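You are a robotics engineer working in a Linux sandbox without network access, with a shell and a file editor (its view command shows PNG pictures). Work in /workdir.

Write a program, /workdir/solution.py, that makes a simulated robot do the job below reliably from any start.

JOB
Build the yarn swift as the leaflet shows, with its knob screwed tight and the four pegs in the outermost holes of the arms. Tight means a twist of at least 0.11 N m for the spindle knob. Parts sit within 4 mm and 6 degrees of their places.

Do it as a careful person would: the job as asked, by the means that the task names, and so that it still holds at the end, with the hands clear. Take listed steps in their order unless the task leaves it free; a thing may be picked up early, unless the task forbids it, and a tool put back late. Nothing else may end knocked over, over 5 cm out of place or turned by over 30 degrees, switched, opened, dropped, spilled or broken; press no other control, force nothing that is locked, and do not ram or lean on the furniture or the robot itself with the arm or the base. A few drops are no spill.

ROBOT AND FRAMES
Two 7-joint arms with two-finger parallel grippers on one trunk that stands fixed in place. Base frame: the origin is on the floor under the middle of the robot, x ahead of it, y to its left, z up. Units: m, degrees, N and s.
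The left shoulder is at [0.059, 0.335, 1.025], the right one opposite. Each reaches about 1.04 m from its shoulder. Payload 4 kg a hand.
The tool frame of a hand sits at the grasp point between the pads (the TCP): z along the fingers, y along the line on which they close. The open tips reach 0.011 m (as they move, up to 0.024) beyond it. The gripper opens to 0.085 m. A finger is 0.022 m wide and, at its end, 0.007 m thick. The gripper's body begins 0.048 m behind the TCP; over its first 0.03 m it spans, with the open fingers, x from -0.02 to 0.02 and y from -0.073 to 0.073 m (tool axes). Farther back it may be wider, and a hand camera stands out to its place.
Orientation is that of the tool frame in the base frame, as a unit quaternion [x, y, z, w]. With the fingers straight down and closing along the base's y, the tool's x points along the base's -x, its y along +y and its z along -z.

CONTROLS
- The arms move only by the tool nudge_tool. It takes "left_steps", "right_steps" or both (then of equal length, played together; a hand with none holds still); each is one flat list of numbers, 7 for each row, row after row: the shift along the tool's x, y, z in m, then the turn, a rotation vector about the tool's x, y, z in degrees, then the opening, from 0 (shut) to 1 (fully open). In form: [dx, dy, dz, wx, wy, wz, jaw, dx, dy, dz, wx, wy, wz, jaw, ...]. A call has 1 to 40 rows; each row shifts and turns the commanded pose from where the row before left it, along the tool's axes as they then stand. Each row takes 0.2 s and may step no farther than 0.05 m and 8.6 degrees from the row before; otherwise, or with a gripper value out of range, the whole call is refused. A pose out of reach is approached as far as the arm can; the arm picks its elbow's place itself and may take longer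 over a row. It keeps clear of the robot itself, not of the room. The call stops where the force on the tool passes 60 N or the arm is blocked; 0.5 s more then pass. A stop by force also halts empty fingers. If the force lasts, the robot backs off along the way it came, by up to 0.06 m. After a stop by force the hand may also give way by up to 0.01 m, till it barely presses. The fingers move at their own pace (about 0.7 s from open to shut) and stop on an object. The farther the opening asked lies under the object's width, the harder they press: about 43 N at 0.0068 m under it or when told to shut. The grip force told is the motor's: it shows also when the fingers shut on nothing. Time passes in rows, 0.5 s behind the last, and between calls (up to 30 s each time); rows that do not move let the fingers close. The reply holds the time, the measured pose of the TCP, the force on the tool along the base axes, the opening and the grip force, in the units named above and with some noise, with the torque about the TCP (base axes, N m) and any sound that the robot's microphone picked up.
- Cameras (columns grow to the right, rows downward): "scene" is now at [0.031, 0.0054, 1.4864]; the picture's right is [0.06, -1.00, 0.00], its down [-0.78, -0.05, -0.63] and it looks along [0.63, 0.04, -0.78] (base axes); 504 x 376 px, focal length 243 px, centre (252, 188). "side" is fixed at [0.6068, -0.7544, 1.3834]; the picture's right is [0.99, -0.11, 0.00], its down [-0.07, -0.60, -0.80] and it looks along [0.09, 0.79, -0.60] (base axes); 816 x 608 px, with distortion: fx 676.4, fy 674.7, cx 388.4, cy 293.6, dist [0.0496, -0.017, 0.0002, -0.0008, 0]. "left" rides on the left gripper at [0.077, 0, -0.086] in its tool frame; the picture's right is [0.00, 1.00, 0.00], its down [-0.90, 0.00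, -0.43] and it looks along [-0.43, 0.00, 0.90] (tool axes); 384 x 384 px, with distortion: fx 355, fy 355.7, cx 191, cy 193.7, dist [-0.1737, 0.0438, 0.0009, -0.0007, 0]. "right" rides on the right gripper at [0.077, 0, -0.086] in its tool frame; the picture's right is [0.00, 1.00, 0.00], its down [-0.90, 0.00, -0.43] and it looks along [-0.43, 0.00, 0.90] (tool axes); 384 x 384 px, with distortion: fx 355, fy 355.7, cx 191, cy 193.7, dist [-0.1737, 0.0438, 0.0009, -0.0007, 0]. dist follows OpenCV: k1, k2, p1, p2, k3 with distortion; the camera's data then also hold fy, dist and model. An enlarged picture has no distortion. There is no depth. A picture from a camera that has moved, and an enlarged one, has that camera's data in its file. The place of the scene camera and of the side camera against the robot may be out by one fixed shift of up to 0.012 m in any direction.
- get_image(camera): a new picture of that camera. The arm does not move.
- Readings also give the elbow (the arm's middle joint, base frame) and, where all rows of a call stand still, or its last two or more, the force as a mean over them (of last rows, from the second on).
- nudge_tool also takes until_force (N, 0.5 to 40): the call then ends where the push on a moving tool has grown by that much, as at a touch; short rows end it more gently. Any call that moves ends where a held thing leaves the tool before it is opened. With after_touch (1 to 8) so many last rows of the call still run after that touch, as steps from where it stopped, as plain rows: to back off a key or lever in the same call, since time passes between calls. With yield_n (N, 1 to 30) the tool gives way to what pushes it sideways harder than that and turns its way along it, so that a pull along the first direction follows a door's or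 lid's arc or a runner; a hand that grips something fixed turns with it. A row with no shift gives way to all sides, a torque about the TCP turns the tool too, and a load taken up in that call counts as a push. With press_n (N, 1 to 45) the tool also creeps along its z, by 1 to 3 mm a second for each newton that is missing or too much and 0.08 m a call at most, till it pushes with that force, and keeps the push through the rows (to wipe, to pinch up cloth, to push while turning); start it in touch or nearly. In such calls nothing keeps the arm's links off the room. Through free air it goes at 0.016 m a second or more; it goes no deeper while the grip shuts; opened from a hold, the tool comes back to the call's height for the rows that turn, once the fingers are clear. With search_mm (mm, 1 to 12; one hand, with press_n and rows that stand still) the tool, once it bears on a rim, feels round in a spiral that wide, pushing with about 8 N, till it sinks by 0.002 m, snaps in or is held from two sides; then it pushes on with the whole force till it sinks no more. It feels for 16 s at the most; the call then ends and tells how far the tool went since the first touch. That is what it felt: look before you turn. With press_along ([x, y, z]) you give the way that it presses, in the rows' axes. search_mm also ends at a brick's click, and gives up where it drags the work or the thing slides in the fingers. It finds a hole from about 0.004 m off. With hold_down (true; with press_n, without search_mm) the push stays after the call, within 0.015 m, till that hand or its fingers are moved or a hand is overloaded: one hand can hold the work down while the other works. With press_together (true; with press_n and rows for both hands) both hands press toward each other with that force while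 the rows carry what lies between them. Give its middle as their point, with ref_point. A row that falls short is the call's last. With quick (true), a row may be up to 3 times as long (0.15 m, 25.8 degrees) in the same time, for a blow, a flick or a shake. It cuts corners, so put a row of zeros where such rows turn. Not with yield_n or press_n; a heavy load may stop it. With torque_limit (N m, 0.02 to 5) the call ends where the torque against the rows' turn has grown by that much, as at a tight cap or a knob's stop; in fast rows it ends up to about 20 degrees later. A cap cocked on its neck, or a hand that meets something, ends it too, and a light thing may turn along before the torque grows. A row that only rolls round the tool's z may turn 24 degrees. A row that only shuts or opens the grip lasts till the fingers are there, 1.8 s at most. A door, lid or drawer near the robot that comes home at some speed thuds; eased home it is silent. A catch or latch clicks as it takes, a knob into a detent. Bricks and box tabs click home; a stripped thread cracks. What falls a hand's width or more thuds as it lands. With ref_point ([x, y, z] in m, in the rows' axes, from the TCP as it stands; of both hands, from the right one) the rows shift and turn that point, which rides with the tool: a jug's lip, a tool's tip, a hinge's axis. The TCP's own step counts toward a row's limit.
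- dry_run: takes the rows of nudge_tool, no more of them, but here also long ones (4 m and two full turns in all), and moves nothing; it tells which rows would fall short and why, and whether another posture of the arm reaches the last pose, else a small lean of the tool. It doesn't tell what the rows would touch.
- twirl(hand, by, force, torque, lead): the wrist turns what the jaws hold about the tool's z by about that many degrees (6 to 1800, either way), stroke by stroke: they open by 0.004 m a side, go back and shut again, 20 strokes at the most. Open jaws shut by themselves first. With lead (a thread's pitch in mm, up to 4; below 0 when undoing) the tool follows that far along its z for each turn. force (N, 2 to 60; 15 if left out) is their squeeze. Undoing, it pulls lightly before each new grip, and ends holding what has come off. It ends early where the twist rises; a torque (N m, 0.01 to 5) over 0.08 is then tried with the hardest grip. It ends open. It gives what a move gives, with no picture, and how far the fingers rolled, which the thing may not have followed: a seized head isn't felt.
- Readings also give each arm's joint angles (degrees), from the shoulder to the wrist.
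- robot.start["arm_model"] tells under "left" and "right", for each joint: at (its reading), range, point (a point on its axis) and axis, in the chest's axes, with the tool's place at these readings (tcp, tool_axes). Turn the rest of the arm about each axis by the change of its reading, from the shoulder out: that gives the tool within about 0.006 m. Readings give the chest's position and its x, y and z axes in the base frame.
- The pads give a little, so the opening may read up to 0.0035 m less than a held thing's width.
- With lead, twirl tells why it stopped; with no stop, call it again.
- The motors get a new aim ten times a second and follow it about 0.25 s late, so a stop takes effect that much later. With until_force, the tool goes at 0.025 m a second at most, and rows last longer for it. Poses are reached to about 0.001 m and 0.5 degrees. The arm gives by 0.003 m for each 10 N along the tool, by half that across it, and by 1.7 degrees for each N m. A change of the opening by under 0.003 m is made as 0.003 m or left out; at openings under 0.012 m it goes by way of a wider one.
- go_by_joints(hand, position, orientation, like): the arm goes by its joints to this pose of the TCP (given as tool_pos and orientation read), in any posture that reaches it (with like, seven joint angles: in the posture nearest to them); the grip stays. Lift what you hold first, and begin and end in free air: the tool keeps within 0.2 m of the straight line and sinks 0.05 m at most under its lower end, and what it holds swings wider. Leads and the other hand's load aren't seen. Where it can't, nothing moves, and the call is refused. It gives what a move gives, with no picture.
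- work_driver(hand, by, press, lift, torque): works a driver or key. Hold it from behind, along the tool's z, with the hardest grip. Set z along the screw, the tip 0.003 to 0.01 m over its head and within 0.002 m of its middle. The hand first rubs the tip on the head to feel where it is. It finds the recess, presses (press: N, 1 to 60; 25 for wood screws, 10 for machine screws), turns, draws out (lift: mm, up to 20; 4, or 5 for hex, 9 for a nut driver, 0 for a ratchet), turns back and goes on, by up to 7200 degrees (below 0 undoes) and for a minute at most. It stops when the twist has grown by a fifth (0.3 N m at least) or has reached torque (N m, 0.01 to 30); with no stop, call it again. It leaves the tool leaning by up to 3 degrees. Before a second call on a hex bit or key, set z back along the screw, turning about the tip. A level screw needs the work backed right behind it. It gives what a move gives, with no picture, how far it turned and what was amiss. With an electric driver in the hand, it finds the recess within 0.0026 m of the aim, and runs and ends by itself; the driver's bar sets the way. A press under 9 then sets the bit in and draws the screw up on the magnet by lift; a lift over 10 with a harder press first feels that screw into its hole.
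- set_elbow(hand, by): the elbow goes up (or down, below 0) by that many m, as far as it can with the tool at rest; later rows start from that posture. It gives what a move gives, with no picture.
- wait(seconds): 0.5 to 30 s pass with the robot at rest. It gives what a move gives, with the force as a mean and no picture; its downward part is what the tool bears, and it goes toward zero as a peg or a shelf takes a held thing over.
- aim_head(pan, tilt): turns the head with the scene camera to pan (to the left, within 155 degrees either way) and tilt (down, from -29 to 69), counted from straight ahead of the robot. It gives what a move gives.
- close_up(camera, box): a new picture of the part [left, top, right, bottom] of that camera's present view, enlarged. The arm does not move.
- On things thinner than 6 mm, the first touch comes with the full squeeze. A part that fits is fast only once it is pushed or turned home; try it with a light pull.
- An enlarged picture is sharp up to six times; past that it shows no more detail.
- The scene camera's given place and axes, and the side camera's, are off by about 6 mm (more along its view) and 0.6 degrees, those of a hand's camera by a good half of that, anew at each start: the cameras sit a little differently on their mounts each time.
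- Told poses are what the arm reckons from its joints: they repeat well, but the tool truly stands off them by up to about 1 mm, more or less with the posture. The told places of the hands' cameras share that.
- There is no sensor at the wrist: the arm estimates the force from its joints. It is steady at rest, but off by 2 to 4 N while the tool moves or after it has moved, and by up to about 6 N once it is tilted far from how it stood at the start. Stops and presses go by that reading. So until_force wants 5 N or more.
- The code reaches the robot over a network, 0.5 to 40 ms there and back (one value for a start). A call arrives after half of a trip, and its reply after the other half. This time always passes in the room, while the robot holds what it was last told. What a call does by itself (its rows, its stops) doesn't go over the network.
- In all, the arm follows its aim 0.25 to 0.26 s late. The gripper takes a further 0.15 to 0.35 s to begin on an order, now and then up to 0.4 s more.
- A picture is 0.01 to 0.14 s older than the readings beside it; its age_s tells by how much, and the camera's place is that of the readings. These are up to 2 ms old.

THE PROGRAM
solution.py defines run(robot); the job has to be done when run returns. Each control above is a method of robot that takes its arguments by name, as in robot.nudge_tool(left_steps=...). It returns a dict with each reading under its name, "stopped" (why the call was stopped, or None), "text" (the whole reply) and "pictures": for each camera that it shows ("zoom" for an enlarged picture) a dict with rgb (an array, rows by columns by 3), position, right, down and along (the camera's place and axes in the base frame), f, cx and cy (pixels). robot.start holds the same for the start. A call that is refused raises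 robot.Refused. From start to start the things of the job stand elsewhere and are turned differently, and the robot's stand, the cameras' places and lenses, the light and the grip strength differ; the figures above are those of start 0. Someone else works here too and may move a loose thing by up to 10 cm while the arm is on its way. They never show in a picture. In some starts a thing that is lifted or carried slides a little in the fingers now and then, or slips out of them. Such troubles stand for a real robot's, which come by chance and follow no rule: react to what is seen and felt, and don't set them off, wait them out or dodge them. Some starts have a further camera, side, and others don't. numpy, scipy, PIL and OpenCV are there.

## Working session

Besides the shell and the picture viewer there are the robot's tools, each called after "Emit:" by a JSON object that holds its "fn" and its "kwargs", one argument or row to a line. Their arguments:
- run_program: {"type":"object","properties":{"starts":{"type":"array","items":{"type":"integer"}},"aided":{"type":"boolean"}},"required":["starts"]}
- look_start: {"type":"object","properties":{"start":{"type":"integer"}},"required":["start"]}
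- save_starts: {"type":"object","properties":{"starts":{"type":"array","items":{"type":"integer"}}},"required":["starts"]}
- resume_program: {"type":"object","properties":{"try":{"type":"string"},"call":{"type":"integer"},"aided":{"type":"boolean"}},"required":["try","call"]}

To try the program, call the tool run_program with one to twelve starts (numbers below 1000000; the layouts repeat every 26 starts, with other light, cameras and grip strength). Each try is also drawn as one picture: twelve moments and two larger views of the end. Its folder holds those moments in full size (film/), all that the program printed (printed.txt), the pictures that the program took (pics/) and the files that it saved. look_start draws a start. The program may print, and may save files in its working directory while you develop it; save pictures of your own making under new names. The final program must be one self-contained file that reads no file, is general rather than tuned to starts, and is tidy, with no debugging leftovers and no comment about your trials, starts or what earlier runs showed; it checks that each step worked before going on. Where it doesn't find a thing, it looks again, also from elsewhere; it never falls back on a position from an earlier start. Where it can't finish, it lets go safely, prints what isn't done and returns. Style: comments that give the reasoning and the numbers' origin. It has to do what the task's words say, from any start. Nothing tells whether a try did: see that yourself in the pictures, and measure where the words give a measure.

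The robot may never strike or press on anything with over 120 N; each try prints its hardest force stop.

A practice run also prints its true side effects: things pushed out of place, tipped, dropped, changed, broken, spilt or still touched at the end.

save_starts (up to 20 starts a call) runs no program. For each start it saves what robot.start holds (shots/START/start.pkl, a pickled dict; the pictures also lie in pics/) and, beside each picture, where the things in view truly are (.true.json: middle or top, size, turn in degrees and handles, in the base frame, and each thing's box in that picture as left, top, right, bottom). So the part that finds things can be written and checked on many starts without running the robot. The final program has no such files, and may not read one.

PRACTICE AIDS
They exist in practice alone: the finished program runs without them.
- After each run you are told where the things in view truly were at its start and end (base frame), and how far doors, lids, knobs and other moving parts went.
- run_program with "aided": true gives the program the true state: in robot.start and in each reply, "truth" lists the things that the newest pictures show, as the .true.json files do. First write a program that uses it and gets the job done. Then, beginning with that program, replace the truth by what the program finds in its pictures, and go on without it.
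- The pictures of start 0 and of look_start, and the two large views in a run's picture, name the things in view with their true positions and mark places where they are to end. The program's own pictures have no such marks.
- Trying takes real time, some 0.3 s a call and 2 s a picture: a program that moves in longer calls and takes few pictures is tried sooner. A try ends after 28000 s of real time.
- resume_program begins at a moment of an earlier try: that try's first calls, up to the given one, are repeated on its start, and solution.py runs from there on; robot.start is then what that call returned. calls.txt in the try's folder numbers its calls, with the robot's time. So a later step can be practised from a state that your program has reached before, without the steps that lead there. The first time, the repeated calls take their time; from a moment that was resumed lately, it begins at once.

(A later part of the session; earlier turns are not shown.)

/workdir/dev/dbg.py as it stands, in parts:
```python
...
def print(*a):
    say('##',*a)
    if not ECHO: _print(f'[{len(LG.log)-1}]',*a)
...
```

Emit:
{"fn": "run_program", "kwargs": {
  "starts": [26,27,28,29,30,31,32,33,34,35,36,37],
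  "aided": false
}}

```text
start 26: the program ran to its end; ended at 1311 s after 851 calls; force stops 0; side effects: none; picture: runs/043_start26/film.png
truly, at the start (base frame, m): spindle foot middle [0.678, -0.037, 0.789], turned 156.0 degrees; cross foot middle [0.69, 0.225, 0.758], turned 1.0 degrees; spindle spacer middle [0.536, -0.324, 0.755], turned 141.0 degrees; nylon washer middle [0.735, -0.335, 0.757], turned -90.0 degrees; nylon washer middle [0.795, -0.335, 0.757], turned -90.0 degrees; swift arm middle [0.688, 0.293, 0.755], turned 1.0 degrees; swift arm middle [0.687, 0.359, 0.755], turned 1.0 degrees; yarn peg middle [0.615, -0.255, 0.792], turned -90.0 degrees; yarn peg middle [0.672, -0.255, 0.792], turned -90.0 degrees; yarn peg middle [0.729, -0.255, 0.792], turned -90.0 degrees; yarn peg middle [0.786, -0.255, 0.792], turned -90.0 degrees; spindle knob middle [0.672, -0.335, 0.757], turned 0.0 degrees; arm board middle [0.688, 0.293, 0.743], turned -89.0 degrees; peg board middle [0.7, -0.295, 0.751], turned -90.0 degrees
truly, at the end (base frame, m): spindle foot middle [0.634, -0.031, 0.789], turned -93.0 degrees; cross foot middle [0.634, -0.031, 0.752], turned -3.0 degrees; spindle spacer middle [0.634, -0.031, 0.779], turned 152.0 degrees; nylon washer middle [0.634, -0.031, 0.797], turned -89.0 degrees; nylon washer middle [0.634, -0.032, 0.821], turned 40.0 degrees; swift arm middle [0.634, -0.032, 0.809], turned 133.0 degrees; swift arm middle [0.634, -0.032, 0.809], turned -135.0 degrees; yarn peg middle [0.529, 0.081, 0.848], turned 15.0 degrees; yarn peg middle [0.745, 0.077, 0.849], turned 49.0 degrees; yarn peg middle [0.741, -0.146, 0.848], turned -46.0 degrees; yarn peg middle [0.523, -0.141, 0.847], turned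 -147.0 degrees; spindle knob middle [0.634, -0.031, 0.836], turned -17.0 degrees; arm board middle [0.688, 0.293, 0.743], turned -89.0 degrees; peg board middle [0.7, -0.295, 0.751], turned -90.0 degrees
washer: it slipped out of the fingers
The swift is built.

start 27: the program ran to its end; ended at 1321 s after 845 calls; force stops 0; side effects: none; picture: runs/043_start27/film.png
truly, at the start (base frame, m): spindle foot middle [0.683, 0.073, 0.789], turned -27.0 degrees; cross foot middle [0.692, 0.223, 0.758], turned -3.0 degrees; spindle spacer middle [0.535, -0.236, 0.755], turned -93.0 degrees; nylon washer middle [0.742, -0.338, 0.757], turned -91.0 degrees; nylon washer middle [0.802, -0.339, 0.757], turned -91.0 degrees; swift arm middle [0.695, 0.291, 0.755], turned -3.0 degrees; swift arm middle [0.699, 0.357, 0.755], turned -3.0 degrees; yarn peg middle [0.623, -0.257, 0.792], turned -91.0 degrees; yarn peg middle [0.68, -0.258, 0.792], turned -91.0 degrees; yarn peg middle [0.737, -0.258, 0.792], turned -91.0 degrees; yarn peg middle [0.794, -0.259, 0.792], turned -91.0 degrees; spindle knob middle [0.541, -0.328, 0.751], turned -79.0 degrees
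truly, at the end (base frame, m): spindle foot middle [0.632, -0.055, 0.789], turned -90.0 degrees; cross foot middle [0.632, -0.055, 0.752], turned -1.0 degrees; spindle spacer middle [0.632, -0.055, 0.779], turned -76.0 degrees; nylon washer middle [0.632, -0.055, 0.797], turned -76.0 degrees; nylon washer middle [0.632, -0.055, 0.821], turned 77.0 degrees; swift arm middle [0.632, -0.054, 0.809], turned 134.0 degrees; swift arm middle [0.632, -0.054, 0.809], turned -134.0 degrees; yarn peg middle [0.524, 0.058, 0.848], turned 59.0 degrees; yarn peg middle [0.741, 0.057, 0.847], turned 46.0 degrees; yarn peg middle [0.74, -0.165, 0.848], turned -48.0 degrees; yarn peg middle [0.523, -0.164, 0.849], turned -133.0 degrees; spindle knob middle [0.632, -0.055, 0.836], turned -77.0 degrees; arm board middle [0.695, 0.291, 0.743], turned -93.0 degrees; peg board middle [0.707, -0.298, 0.751], turned -91.0 degrees
The swift is built.

start 28: the program ran to its end; ended at 1333 s after 852 calls; force stops 0; side effects: none; picture: runs/043_start28/film.png
truly, at the start (base frame, m): spindle foot middle [0.707, -0.089, 0.789], turned 108.0 degrees; cross foot middle [0.705, 0.182, 0.758], turned 0.0 degrees; spindle spacer middle [0.538, -0.291, 0.755], turned -19.0 degrees; nylon washer middle [0.735, -0.385, 0.757], turned -90.0 degrees; nylon washer middle [0.795, -0.385, 0.757], turned -90.0 degrees; swift arm middle [0.705, 0.25, 0.755], turned 0.0 degrees; swift arm middle [0.705, 0.316, 0.755], turned 0.0 degrees; yarn peg middle [0.615, -0.305, 0.792], turned -90.0 degrees; yarn peg middle [0.672, -0.305, 0.792], turned -90.0 degrees; yarn peg middle [0.729, -0.305, 0.792], turned -90.0 degrees; yarn peg middle [0.786, -0.305, 0.792], turned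 -90.0 degrees; spindle knob middle [0.672, -0.385, 0.757], turned 0.0 degrees; arm board middle [0.705, 0.25, 0.743], turned -90.0 degrees; peg board middle [0.7, -0.345, 0.751], turned -90.0 degrees
truly, at the end (base frame, m): spindle foot middle [0.632, -0.03, 0.789], turned 91.0 degrees; cross foot middle [0.632, -0.03, 0.752], turned 0.0 degrees; spindle spacer middle [0.632, -0.03, 0.779], turned -16.0 degrees; nylon washer middle [0.632, -0.03, 0.797], turned -76.0 degrees; nylon washer middle [0.632, -0.03, 0.821], turned 71.0 degrees; swift arm middle [0.632, -0.03, 0.809], turned 134.0 degrees; swift arm middle [0.632, -0.03, 0.809], turned -135.0 degrees; yarn peg middle [0.524, 0.082, 0.848], turned 60.0 degrees; yarn peg middle [0.741, 0.081, 0.847], turned 54.0 degrees; yarn peg middle [0.74, -0.141, 0.848], turned -48.0 degrees; yarn peg middle [0.524, -0.14, 0.849], turned -134.0 degrees; spindle knob middle [0.632, -0.03, 0.836], turned -15.0 degrees; peg board middle [0.7, -0.345, 0.751], turned -90.0 degrees; arm board middle [0.705, 0.25, 0.743], turned -90.0 degrees
The swift is built.

start 29: the program ran to its end; ended at 1325 s after 873 calls; force stops 0; side effects: none; picture: runs/043_start29/film.png
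truly, at the start (base frame, m): spindle foot middle [0.704, 0.076, 0.789], turned -174.0 degrees; cross foot middle [0.697, 0.218, 0.758], turned -3.0 degrees; spindle spacer middle [0.544, -0.336, 0.755], turned -43.0 degrees; nylon washer middle [0.735, -0.335, 0.757], turned -90.0 degrees; nylon washer middle [0.795, -0.335, 0.757], turned -90.0 degrees; swift arm middle [0.701, 0.285, 0.755], turned -3.0 degrees; swift arm middle [0.705, 0.351, 0.755], turned -3.0 degrees; yarn peg middle [0.615, -0.255, 0.792], turned -90.0 degrees; yarn peg middle [0.672, -0.255, 0.792], turned -90.0 degrees; yarn peg middle [0.729, -0.255, 0.792], turned -90.0 degrees; yarn peg middle [0.786, -0.255, 0.792], turned -90.0 degrees; spindle knob middle [0.534, -0.259, 0.751], turned 159.0 degrees; arm board middle [0.701, 0.285, 0.743], turned -93.0 degrees
truly, at the end (base frame, m): spindle foot middle [0.634, -0.031, 0.789], turned -89.0 degrees; cross foot middle [0.634, -0.031, 0.752], turned 0.0 degrees; spindle spacer middle [0.634, -0.031, 0.779], turned -45.0 degrees; nylon washer middle [0.634, -0.031, 0.797], turned -105.0 degrees; nylon washer middle [0.634, -0.031, 0.821], turned 74.0 degrees; swift arm middle [0.634, -0.031, 0.809], turned 134.0 degrees; swift arm middle [0.634, -0.031, 0.809], turned -134.0 degrees; yarn peg middle [0.526, 0.08, 0.848], turned 60.0 degrees; yarn peg middle [0.742, 0.081, 0.847], turned 46.0 degrees; yarn peg middle [0.743, -0.142, 0.848], turned -47.0 degrees; yarn peg middle [0.527, -0.142, 0.849], turned -134.0 degrees; spindle knob middle [0.634, -0.031, 0.836], turned 162.0 degrees; peg board middle [0.7, -0.295, 0.751], turned -90.0 degrees; arm board middle [0.701, 0.285, 0.743], turned -93.0 degrees
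spacer: it is no longer where it was
The swift is built.

start 30: the program ran to its end; ended at 1279 s after 842 calls; force stops 0; side effects: none; picture: runs/043_start30/film.png
truly, at the start (base frame, m): spindle foot middle [0.691, -0.011, 0.789], turned 120.0 degrees; cross foot middle [0.695, 0.236, 0.758], turned 1.0 degrees; spindle spacer middle [0.66, -0.32, 0.761], turned 98.0 degrees; nylon washer middle [0.735, -0.335, 0.757], turned -90.0 degrees; nylon washer middle [0.795, -0.335, 0.757], turned -90.0 degrees; swift arm middle [0.694, 0.304, 0.755], turned 1.0 degrees; swift arm middle [0.692, 0.37, 0.755], turned 1.0 degrees; yarn peg middle [0.615, -0.255, 0.792], turned -90.0 degrees; yarn peg middle [0.672, -0.255, 0.792], turned -90.0 degrees; yarn peg middle [0.729, -0.255, 0.792], turned -90.0 degrees; yarn peg middle [0.786, -0.255, 0.792], turned -90.0 degrees; spindle knob middle [0.539, -0.286, 0.751], turned 77.0 degrees; arm board middle [0.694, 0.304, 0.743], turned -89.0 degrees; peg board middle [0.7, -0.295, 0.751], turned -90.0 degrees
truly, at the end (base frame, m): spindle foot middle [0.634, -0.03, 0.789], turned 90.0 degrees; cross foot middle [0.634, -0.03, 0.752], turned -1.0 degrees; spindle spacer middle [0.634, -0.03, 0.779], turned 56.0 degrees; nylon washer middle [0.634, -0.03, 0.797], turned -94.0 degrees; nylon washer middle [0.634, -0.03, 0.821], turned 71.0 degrees; swift arm middle [0.635, -0.03, 0.809], turned 134.0 degrees; swift arm middle [0.635, -0.03, 0.809], turned -135.0 degrees; yarn peg middle [0.528, 0.082, 0.848], turned 59.0 degrees; yarn peg middle [0.744, 0.079, 0.847], turned 46.0 degrees; yarn peg middle [0.742, -0.143, 0.848], turned -47.0 degrees; yarn peg middle [0.526,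 -0.14, 0.849], turned -133.0 degrees; spindle knob middle [0.634, -0.03, 0.836], turned 78.0 degrees; arm board middle [0.694, 0.304, 0.743], turned -89.0 degrees; peg board middle [0.7, -0.295, 0.751], turned -90.0 degrees
The swift is built.

start 31: the program ran to its end; ended at 1297 s after 836 calls; force stops 0; side effects: none; picture: runs/043_start31/film.png
truly, at the start (base frame, m): spindle foot middle [0.687, 0.002, 0.789], turned 155.0 degrees; cross foot middle [0.695, 0.218, 0.758], turned 2.0 degrees; spindle spacer middle [0.542, -0.243, 0.755], turned 178.0 degrees; nylon washer middle [0.735, -0.335, 0.757], turned -90.0 degrees; nylon washer middle [0.795, -0.335, 0.757], turned -90.0 degrees; swift arm middle [0.693, 0.286, 0.755], turned 2.0 degrees; swift arm middle [0.691, 0.352, 0.755], turned 2.0 degrees; yarn peg middle [0.615, -0.255, 0.792], turned -90.0 degrees; yarn peg middle [0.672, -0.255, 0.792], turned -90.0 degrees; yarn peg middle [0.729, -0.255, 0.792], turned -90.0 degrees; yarn peg middle [0.786, -0.255, 0.792], turned -90.0 degrees; spindle knob middle [0.543, -0.338, 0.751], turned -88.0 degrees; arm board middle [0.693, 0.286, 0.743], turned -88.0 degrees; peg board middle [0.7, -0.295, 0.751], turned -90.0 degrees
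truly, at the end (base frame, m): spindle foot middle [0.635, -0.028, 0.789], turned -89.0 degrees; cross foot middle [0.635, -0.028, 0.752], turned 0.0 degrees; spindle spacer middle [0.635, -0.028, 0.779], turned 180.0 degrees; nylon washer middle [0.635, -0.028, 0.797], turned -90.0 degrees; nylon washer middle [0.635, -0.028, 0.821], turned 82.0 degrees; swift arm middle [0.635, -0.027, 0.809], turned 138.0 degrees; swift arm middle [0.635, -0.027, 0.809], turned -131.0 degrees; yarn peg middle [0.52, 0.078, 0.848], turned 15.0 degrees; yarn peg middle [0.737, 0.09, 0.847], turned 49.0 degrees; yarn peg middle [0.749, -0.131, 0.848], turned -45.0 degrees; yarn peg middle [0.533, -0.143, 0.849], turned -131.0 degrees; spindle knob middle [0.634, -0.028, 0.836], turned -86.0 degrees; arm board middle [0.693, 0.286, 0.743], turned -88.0 degrees; peg board middle [0.7, -0.295, 0.751], turned -90.0 degrees
The swift is built.

start 32: the program ran to its end; ended at 724 s after 546 calls; force stops 0; side effects: none; picture: runs/043_start32/film.png
truly, at the start (base frame, m): spindle foot middle [0.697, -0.005, 0.789], turned 125.0 degrees; cross foot middle [0.698, 0.275, 0.758], turned -5.0 degrees; spindle spacer middle [0.541, -0.204, 0.755], turned -95.0 degrees; nylon washer middle [0.735, -0.285, 0.757], turned -90.0 degrees; nylon washer middle [0.795, -0.285, 0.757], turned -90.0 degrees; swift arm middle [0.703, 0.343, 0.755], turned -5.0 degrees; swift arm middle [0.708, 0.409, 0.755], turned -5.0 degrees; yarn peg middle [0.615, -0.205, 0.792], turned -90.0 degrees; yarn peg middle [0.672, -0.205, 0.792], turned -90.0 degrees; yarn peg middle [0.729, -0.205, 0.792], turned -90.0 degrees; yarn peg middle [0.786, -0.205, 0.792], turned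 -90.0 degrees; spindle knob middle [0.611, -0.262, 0.757], turned -15.0 degrees; peg board middle [0.7, -0.245, 0.751], turned -90.0 degrees
truly, at the end (base frame, m): spindle foot middle [0.67, -0.005, 0.789], turned 90.0 degrees; cross foot middle [0.669, -0.005, 0.752], turned 0.0 degrees; spindle spacer middle [0.67, -0.005, 0.779], turned -95.0 degrees; nylon washer middle [0.669, -0.004, 0.797], turned -104.0 degrees; nylon washer middle [0.795, -0.285, 0.757], turned -90.0 degrees; swift arm middle [0.748, 0.367, 0.755], turned -4.0 degrees; swift arm middle [0.709, 0.409, 0.755], turned -5.0 degrees; yarn peg middle [0.615, -0.205, 0.792], turned -90.0 degrees; yarn peg middle [0.672, -0.205, 0.792], turned -90.0 degrees; yarn peg middle [0.729, -0.205, 0.792], turned -90.0 degrees; yarn peg middle [0.786, -0.205, 0.792], turned -90.0 degrees; spindle knob middle [0.611, -0.262, 0.757], turned -15.0 degrees; arm board middle [0.703, 0.343, 0.743], turned -95.0 degrees; peg board middle [0.7, -0.245, 0.751], turned -90.0 degrees
truly, parts that move: gift box front wall turns from 90 (shut) to 0 (open) degrees: -0 at the start, -0 to -0 on the way, -0 at the end
arm: it is no longer where it was
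arm: the fingers had no room to grip it
arm: the fingers had no room to grip it
arm: the fingers had no room to grip it
arm: the fingers had no room to grip it
arm: the fingers had no room to grip it
arm: the fingers had no room to grip it
arm: the fingers had no room to grip it
arm: the fingers had no room to grip it
arm: the fingers had no room to grip it
arm: the fingers had no room to grip it
arm: the fingers had no room to grip it
Gave up at: arm. Not built in: 2 x arm, 1 x washer, 1 x knob, 4 x peg.

start 33: the program ran to its end; ended at 1303 s after 844 calls; force stops 0; side effects: none; picture: runs/043_start33/film.png
truly, at the start (base frame, m): spindle foot middle [0.729, -0.096, 0.789], turned -88.0 degrees; cross foot middle [0.692, 0.185, 0.758], turned 1.0 degrees; spindle spacer middle [0.583, -0.37, 0.761], turned -23.0 degrees; nylon washer middle [0.735, -0.385, 0.757], turned -90.0 degrees; nylon washer middle [0.795, -0.385, 0.757], turned -90.0 degrees; swift arm middle [0.691, 0.253, 0.755], turned 1.0 degrees; swift arm middle [0.69, 0.319, 0.755], turned 1.0 degrees; yarn peg middle [0.615, -0.305, 0.792], turned -90.0 degrees; yarn peg middle [0.672, -0.305, 0.792], turned -90.0 degrees; yarn peg middle [0.729, -0.305, 0.792], turned -90.0 degrees; yarn peg middle [0.786, -0.305, 0.792], turned -90.0 degrees; spindle knob middle [0.672, -0.385, 0.757], turned 0.0 degrees; peg board middle [0.7, -0.345, 0.751], turned -90.0 degrees; arm board middle [0.691, 0.253, 0.743], turned -89.0 degrees
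truly, at the end (base frame, m): spindle foot middle [0.637, -0.029, 0.789], turned -90.0 degrees; cross foot middle [0.637, -0.029, 0.752], turned 0.0 degrees; spindle spacer middle [0.636, -0.029, 0.779], turned -20.0 degrees; nylon washer middle [0.636, -0.029, 0.797], turned -80.0 degrees; nylon washer middle [0.637, -0.028, 0.821], turned 72.0 degrees; swift arm middle [0.638, -0.029, 0.809], turned 134.0 degrees; swift arm middle [0.638, -0.029, 0.809], turned -135.0 degrees; yarn peg middle [0.531, 0.084, 0.848], turned 60.0 degrees; yarn peg middle [0.748, 0.081, 0.847], turned 46.0 degrees; yarn peg middle [0.745, -0.141, 0.848], turned -46.0 degrees; yarn peg middle [0.529, -0.138, 0.849], turned -133.0 degrees; spindle knob middle [0.637, -0.029, 0.836], turned -15.0 degrees; peg board middle [0.7, -0.345, 0.751], turned -90.0 degrees; arm board middle [0.691, 0.253, 0.743], turned -89.0 degrees
The swift is built.

start 34: the program ran to its end; ended at 1390 s after 938 calls; force stops 0; side effects: none; picture: runs/043_start34/film.png
truly, at the start (base frame, m): spindle foot middle [0.704, 0.082, 0.789], turned 177.0 degrees; cross foot middle [0.709, 0.222, 0.758], turned 1.0 degrees; spindle spacer middle [0.587, -0.299, 0.761], turned -101.0 degrees; nylon washer middle [0.735, -0.335, 0.757], turned -90.0 degrees; nylon washer middle [0.795, -0.335, 0.757], turned -90.0 degrees; swift arm middle [0.708, 0.29, 0.755], turned 1.0 degrees; swift arm middle [0.707, 0.356, 0.755], turned 1.0 degrees; yarn peg middle [0.615, -0.255, 0.792], turned -90.0 degrees; yarn peg middle [0.672, -0.255, 0.792], turned -90.0 degrees; yarn peg middle [0.729, -0.255, 0.792], turned -90.0 degrees; yarn peg middle [0.786, -0.255, 0.792], turned -90.0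 degrees; spindle knob middle [0.532, -0.288, 0.751], turned 30.0 degrees; arm board middle [0.708, 0.29, 0.743], turned -89.0 degrees; peg board middle [0.7, -0.295, 0.751], turned -90.0 degrees
truly, at the end (base frame, m): spindle foot middle [0.632, -0.029, 0.789], turned -88.0 degrees; cross foot middle [0.632, -0.029, 0.752], turned 0.0 degrees; spindle spacer middle [0.632, -0.029, 0.779], turned -135.0 degrees; nylon washer middle [0.632, -0.029, 0.797], turned -105.0 degrees; nylon washer middle [0.633, -0.029, 0.821], turned 76.0 degrees; swift arm middle [0.633, -0.028, 0.809], turned 135.0 degrees; swift arm middle [0.633, -0.028, 0.809], turned -133.0 degrees; yarn peg middle [0.523, 0.081, 0.848], turned 58.0 degrees; yarn peg middle [0.739, 0.085, 0.847], turned 46.0 degrees; yarn peg middle [0.744, -0.137, 0.848], turned -48.0 degrees; yarn peg middle [0.527, -0.141, 0.849], turned -133.0 degrees; spindle knob middle [0.632, -0.029, 0.836], turned 33.0 degrees; peg board middle [0.7, -0.295, 0.751], turned -90.0 degrees; arm board middle [0.708, 0.29, 0.743], turned -89.0 degrees
cross foot: it is no longer where it was
spacer: it slipped out of the fingers
The swift is built.

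start 35: the program ran to its end; ended at 1307 s after 844 calls; force stops 0; side effects: none; picture: runs/043_start35/film.png
truly, at the start (base frame, m): spindle foot middle [0.687, -0.038, 0.789], turned 176.0 degrees; cross foot middle [0.706, 0.176, 0.758], turned 2.0 degrees; spindle spacer middle [0.568, -0.356, 0.76], turned 148.0 degrees; nylon washer middle [0.735, -0.385, 0.757], turned -90.0 degrees; nylon washer middle [0.795, -0.385, 0.757], turned -90.0 degrees; swift arm middle [0.704, 0.244, 0.755], turned 2.0 degrees; swift arm middle [0.702, 0.31, 0.755], turned 2.0 degrees; yarn peg middle [0.615, -0.305, 0.792], turned -90.0 degrees; yarn peg middle [0.672, -0.305, 0.792], turned -90.0 degrees; yarn peg middle [0.729, -0.305, 0.792], turned -90.0 degrees; yarn peg middle [0.786, -0.305, 0.792], turned -90.0 degrees; spindle knob middle [0.672, -0.385, 0.757], turned 0.0 degrees; arm board middle [0.704, 0.244, 0.743], turned -88.0 degrees; peg board middle [0.7, -0.345, 0.751], turned -90.0 degrees
truly, at the end (base frame, m): spindle foot middle [0.633, -0.028, 0.789], turned -89.0 degrees; cross foot middle [0.633, -0.028, 0.752], turned 0.0 degrees; spindle spacer middle [0.633, -0.028, 0.779], turned 149.0 degrees; nylon washer middle [0.633, -0.028, 0.797], turned -91.0 degrees; nylon washer middle [0.633, -0.029, 0.821], turned 74.0 degrees; swift arm middle [0.634, -0.028, 0.809], turned 135.0 degrees; swift arm middle [0.634, -0.028, 0.809], turned -134.0 degrees; yarn peg middle [0.525, 0.082, 0.848], turned 60.0 degrees; yarn peg middle [0.742, 0.083, 0.847], turned 46.0 degrees; yarn peg middle [0.744, -0.139, 0.848], turned -47.0 degrees; yarn peg middle [0.527, -0.14, 0.849], turned -134.0 degrees; spindle knob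 middle [0.633, -0.028, 0.836], turned -15.0 degrees; peg board middle [0.7, -0.345, 0.751], turned -90.0 degrees; arm board middle [0.704, 0.244, 0.743], turned -88.0 degrees
The swift is built.

start 36: the program ran to its end; ended at 1686 s after 1097 calls; force stops 0; side effects: ys peg1 on the floor; picture: runs/043_start36/film.png
truly, at the start (base frame, m): spindle foot middle [0.679, 0.067, 0.789], turned 0.0 degrees; cross foot middle [0.664, 0.211, 0.758], turned -12.0 degrees; spindle spacer middle [0.54, -0.274, 0.758], turned -89.0 degrees; nylon washer middle [0.715, -0.343, 0.757], turned -90.0 degrees; nylon washer middle [0.775, -0.343, 0.757], turned -90.0 degrees; swift arm middle [0.692, 0.286, 0.755], turned -6.0 degrees; swift arm middle [0.699, 0.352, 0.755], turned -6.0 degrees; yarn peg middle [0.595, -0.262, 0.792], turned -90.0 degrees; yarn peg middle [0.652, -0.263, 0.792], turned -90.0 degrees; yarn peg middle [0.709, -0.263, 0.792], turned -90.0 degrees; yarn peg middle [0.766, -0.263, 0.792], turned -90.0 degrees; spindle knob middle [0.656, -0.321, 0.757], turned -87.0 degrees; arm board middle [0.692, 0.286, 0.743], turned -96.0 degrees; peg board middle [0.68, -0.303, 0.751], turned -90.0 degrees
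truly, at the end (base frame, m): spindle foot middle [0.631, -0.031, 0.789], turned 88.0 degrees; cross foot middle [0.631, -0.031, 0.752], turned -1.0 degrees; spindle spacer middle [0.631, -0.031, 0.779], turned -83.0 degrees; nylon washer middle [0.631, -0.031, 0.797], turned -83.0 degrees; nylon washer middle [0.631, -0.031, 0.821], turned 64.0 degrees; swift arm middle [0.631, -0.03, 0.809], turned 138.0 degrees; swift arm middle [0.631, -0.03, 0.809], turned -133.0 degrees; yarn peg middle [0.496, -1.613, 0.008], turned 143.0 degrees; yarn peg middle [0.812, 0.004, 0.748], turned -131.0 degrees; yarn peg middle [0.746, -0.134, 0.848], turned -57.0 degrees; yarn peg middle [0.525, -0.143, 0.848], turned -135.0 degrees; spindle knob middle [0.631, -0.031, 0.836], turned -144.0 degrees; peg board middle [0.68, -0.303, 0.751], turned -90.0 degrees; arm board middle [0.692, 0.286, 0.743], turned -96.0 degrees
spindle foot: it slipped out of the fingers
spindle foot: it slipped out of the fingers
peg: it is no longer where it was
last look: it is no longer where it was
last look: it is no longer where it was
last look: it is no longer where it was
last look: it is no longer where it was
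last look: it is no longer where it was
last look: it is no longer where it was
last look: it is no longer where it was
last look: it is no longer where it was
last look: it is no longer where it was
last look: it is no longer where it was
last look: it is no longer where it was
last look: it is no longer where it was
Gave up at: last look. Not built in: nothing.

start 37: the program ran to its end; ended at 1394 s after 902 calls; force stops 0; side effects: none; picture: runs/043_start37/film.png
truly, at the start (base frame, m): spindle foot middle [0.68, 0.098, 0.789], turned -37.0 degrees; cross foot middle [0.751, 0.317, 0.758], turned 172.0 degrees; spindle spacer middle [0.61, -0.235, 0.761], turned -90.0 degrees; nylon washer middle [0.735, -0.235, 0.757], turned -90.0 degrees; nylon washer middle [0.795, -0.235, 0.757], turned -90.0 degrees; swift arm middle [0.686, 0.398, 0.755], turned 0.0 degrees; swift arm middle [0.705, 0.466, 0.755], turned 0.0 degrees; yarn peg middle [0.615, -0.155, 0.792], turned -90.0 degrees; yarn peg middle [0.672, -0.155, 0.792], turned -90.0 degrees; yarn peg middle [0.729, -0.155, 0.792], turned -90.0 degrees; yarn peg middle [0.786, -0.155, 0.792], turned -90.0 degrees; spindle knob middle [0.672, -0.235, 0.757], turned 0.0 degrees; arm board middle [0.705, 0.4, 0.743], turned -90.0 degrees
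truly, at the end (base frame, m): spindle foot middle [0.639, 0.04, 0.789], turned -92.0 degrees; cross foot middle [0.639, 0.04, 0.752], turned 177.0 degrees; spindle spacer middle [0.638, 0.04, 0.779], turned -91.0 degrees; nylon washer middle [0.638, 0.04, 0.797], turned -91.0 degrees; nylon washer middle [0.638, 0.04, 0.821], turned 74.0 degrees; swift arm middle [0.638, 0.041, 0.809], turned 134.0 degrees; swift arm middle [0.638, 0.041, 0.809], turned -137.0 degrees; yarn peg middle [0.53, 0.153, 0.848], turned -17.0 degrees; yarn peg middle [0.752, 0.146, 0.847], turned 47.0 degrees; yarn peg middle [0.746, -0.071, 0.848], turned -43.0 degrees; yarn peg middle [0.524, -0.064, 0.849], turned 171.0 degrees; spindle knob middle [0.639, 0.04, 0.836], turned -14.0 degrees; arm board middle [0.705, 0.4, 0.743], turned -90.0 degrees; peg board middle [0.7, -0.195, 0.751], turned -90.0 degrees
arm: it is no longer where it was
The swift is built.
```

View /workdir/runs/043_start36/film.png

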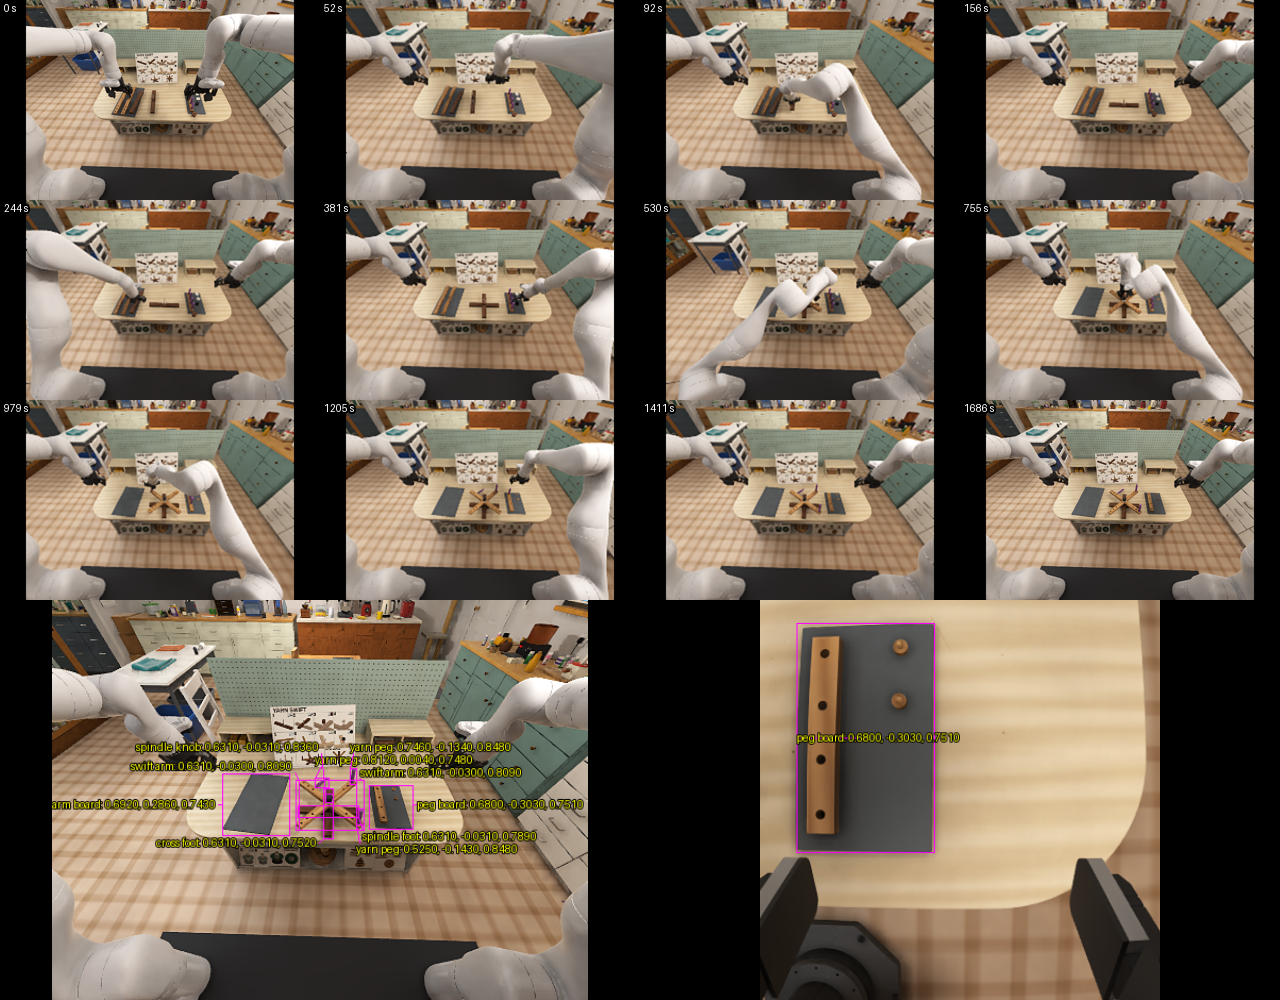

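```bash
cd /workdir; ls runs/043_start36 runs/043_start36/film; ls runs/043_start36/pics | wc -l; ls runs/043_start36/pics | head -20; cat runs/043_start36/printed.txt; head -5 runs/043_start36/calls.txt
```

```text
runs/043_start36:
calls.txt
film
film.png
pics
printed.txt
solution.py

runs/043_start36/film:
00_0s.png
01_52s.png
02_92s.png
03_156s.png
04_244s.png
05_381s.png
06_530s.png
07_755s.png
08_979s.png
09_1205s.png
10_1411s.png
11_1686s.png
636
000_left.json
000_left.png
000_right.json
000_right.png
000_scene.json
000_scene.png
000_side.json
000_side.png
007_zoom.json
007_zoom.png
009_zoom.json
009_zoom.png
014_zoom.json
014_zoom.png
016_zoom.json
016_zoom.png
023_zoom.json
023_zoom.png
024_zoom.json
024_zoom.png
spindle foot: it slipped out of the fingers
spindle foot: it slipped out of the fingers
peg: it is no longer where it was
last look: it is no longer where it was
last look: it is no longer where it was
last look: it is no longer where it was
last look: it is no longer where it was
last look: it is no longer where it was
last look: it is no longer where it was
last look: it is no longer where it was
last look: it is no longer where it was
last look: it is no longer where it was
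last look: it is no longer where it was
last look: it is no longer where it was
last look: it is no longer where it was
Gave up at: last look. Not built in: nothing.
1 8.8 s go_by_joints
2 17.2 s go_by_joints
3 18.9 s nudge_tool
4 20.2 s nudge_tool
5 20.3 s close_up
```

```bash
cd /workdir && cat > dev/sheet.py <<'E'
import sys,glob,cv2,numpy as np,os
run,a,b=sys.argv[1],int(sys.argv[2]),int(sys.argv[3]); size=int(sys.argv[4]) if len(sys.argv)>4 else 200
calls={int(l.split()[0]):l.split()[1] for l in open(f'/workdir/runs/{run}/calls.txt') if l.split()[0].isdigit()}
fs=sorted((int(os.path.basename(f).split('_')[0]),f) for f in glob.glob(f'/workdir/runs/{run}/pics/*_zoom.png'))
ims=[]
for n,f in fs:
    if a<=n<=b:
        im=cv2.resize(cv2.imread(f),(size,size),interpolation=cv2.INTER_AREA); cv2.putText(im,f'{n} {calls.get(n,"")}',(3,14),0,.45,(0,0,255),1); ims.append(im)
c=1600//size
while len(ims)%c: ims.append(ims[0]*0)
cv2.imwrite('/workdir/pics/m.png',np.vstack([np.hstack(ims[i:i+c]) for i in range(0,len(ims),c)])); print(len(ims))
E
awk '$2>1180 && $2<1182' runs/043_start36/calls.txt | head -2; awk '$2>1400 && $2<1405' runs/043_start36/calls.txt | head -2; python3 dev/sheet.py 043_start36 780 960
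```

```text
904 1400.2 s nudge_tool
905 1400.3 s close_up
48
```

View /workdir/pics/m.png

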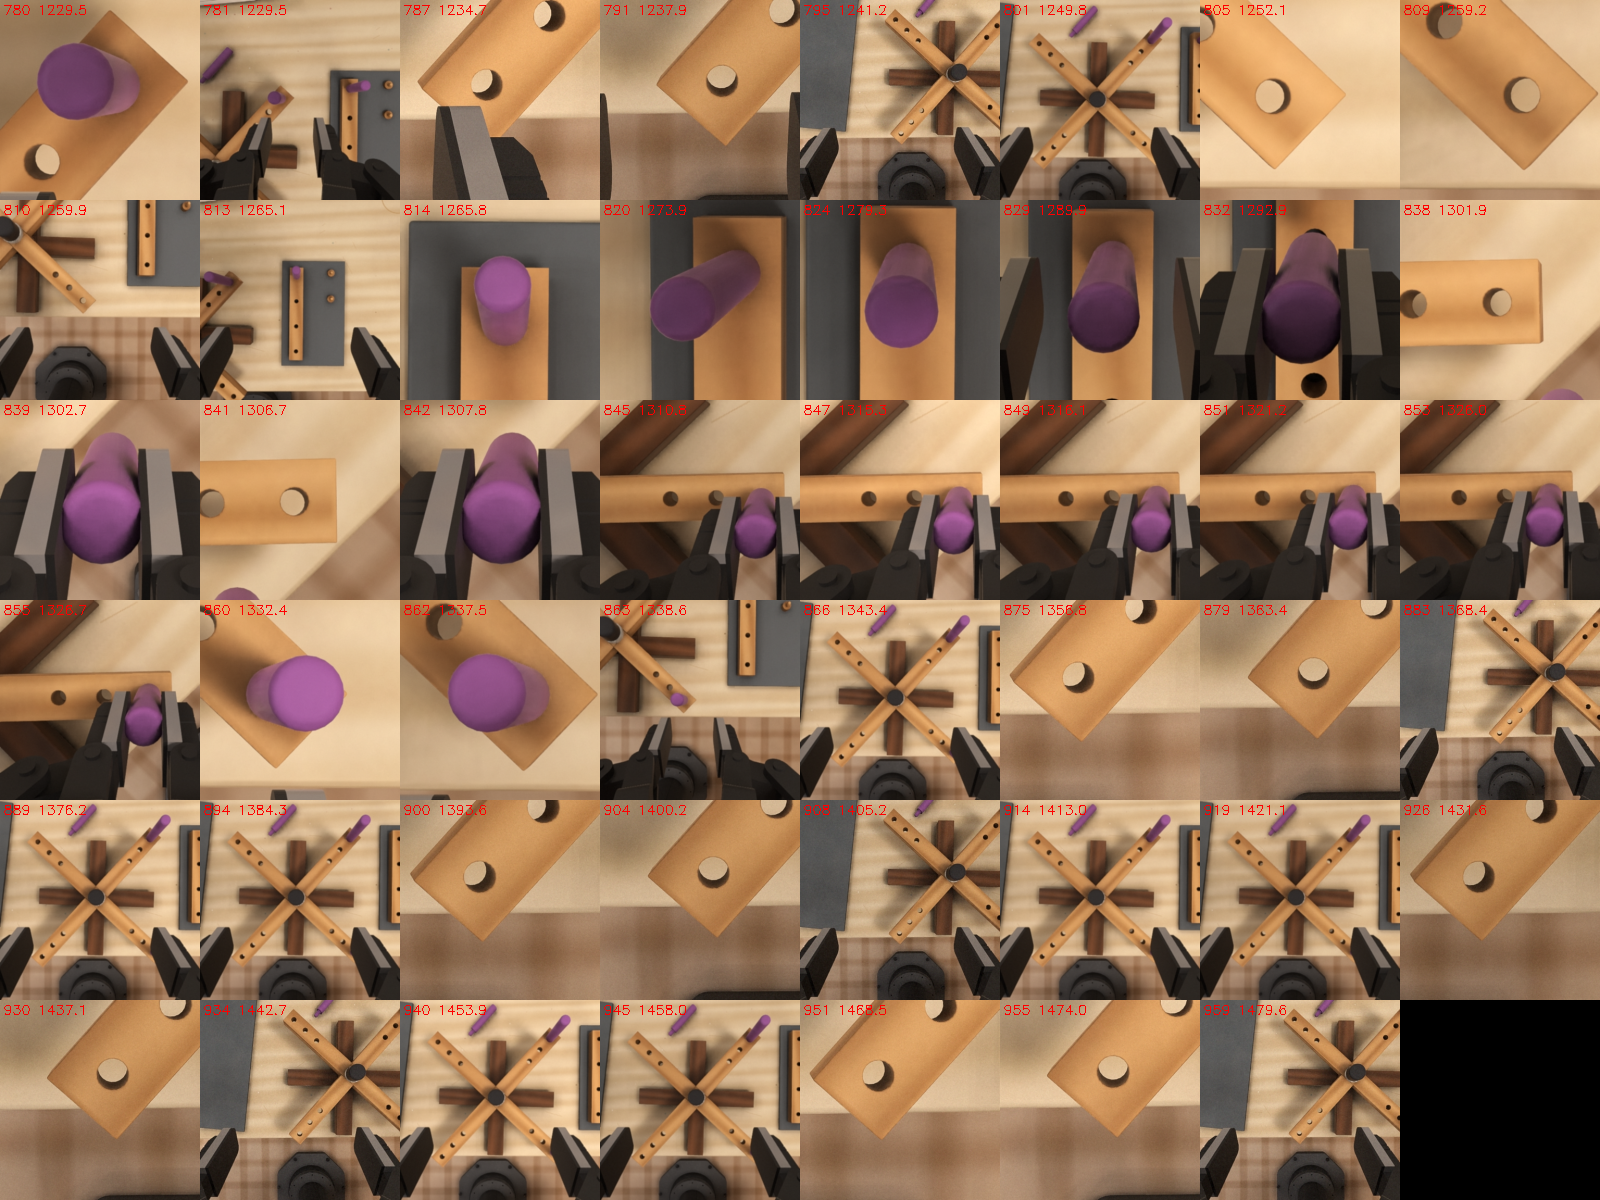

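```bash
cd /workdir && python3 dev/sheet.py 043_start36 690 781 266; sed -n 755,781p runs/043_start36/calls.txt | tr '\n' ';'
```

```text
30
755 1199.3 s nudge_tool;756 1199.4 s close_up;757 1199.6 s close_up;758 1200.0 s dry_run;759 1201.1 s nudge_tool;760 1201.9 s go_by_joints;761 1204.8 s nudge_tool;762 1204.8 s close_up;763 1206.0 s nudge_tool;764 1206.8 s go_by_joints;765 1208.9 s nudge_tool;766 1208.9 s close_up;767 1209.2 s dry_run;768 1211.0 s nudge_tool;769 1212.9 s nudge_tool;770 1216.5 s nudge_tool;771 1216.5 s close_up;772 1217.9 s nudge_tool;773 1219.4 s nudge_tool;774 1219.5 s close_up;775 1222.7 s nudge_tool;776 1224.0 s nudge_tool;777 1224.8 s go_by_joints;778 1227.1 s nudge_tool;779 1229.5 s nudge_tool;780 1229.5 s close_up;781 1229.5 s close_up;
```

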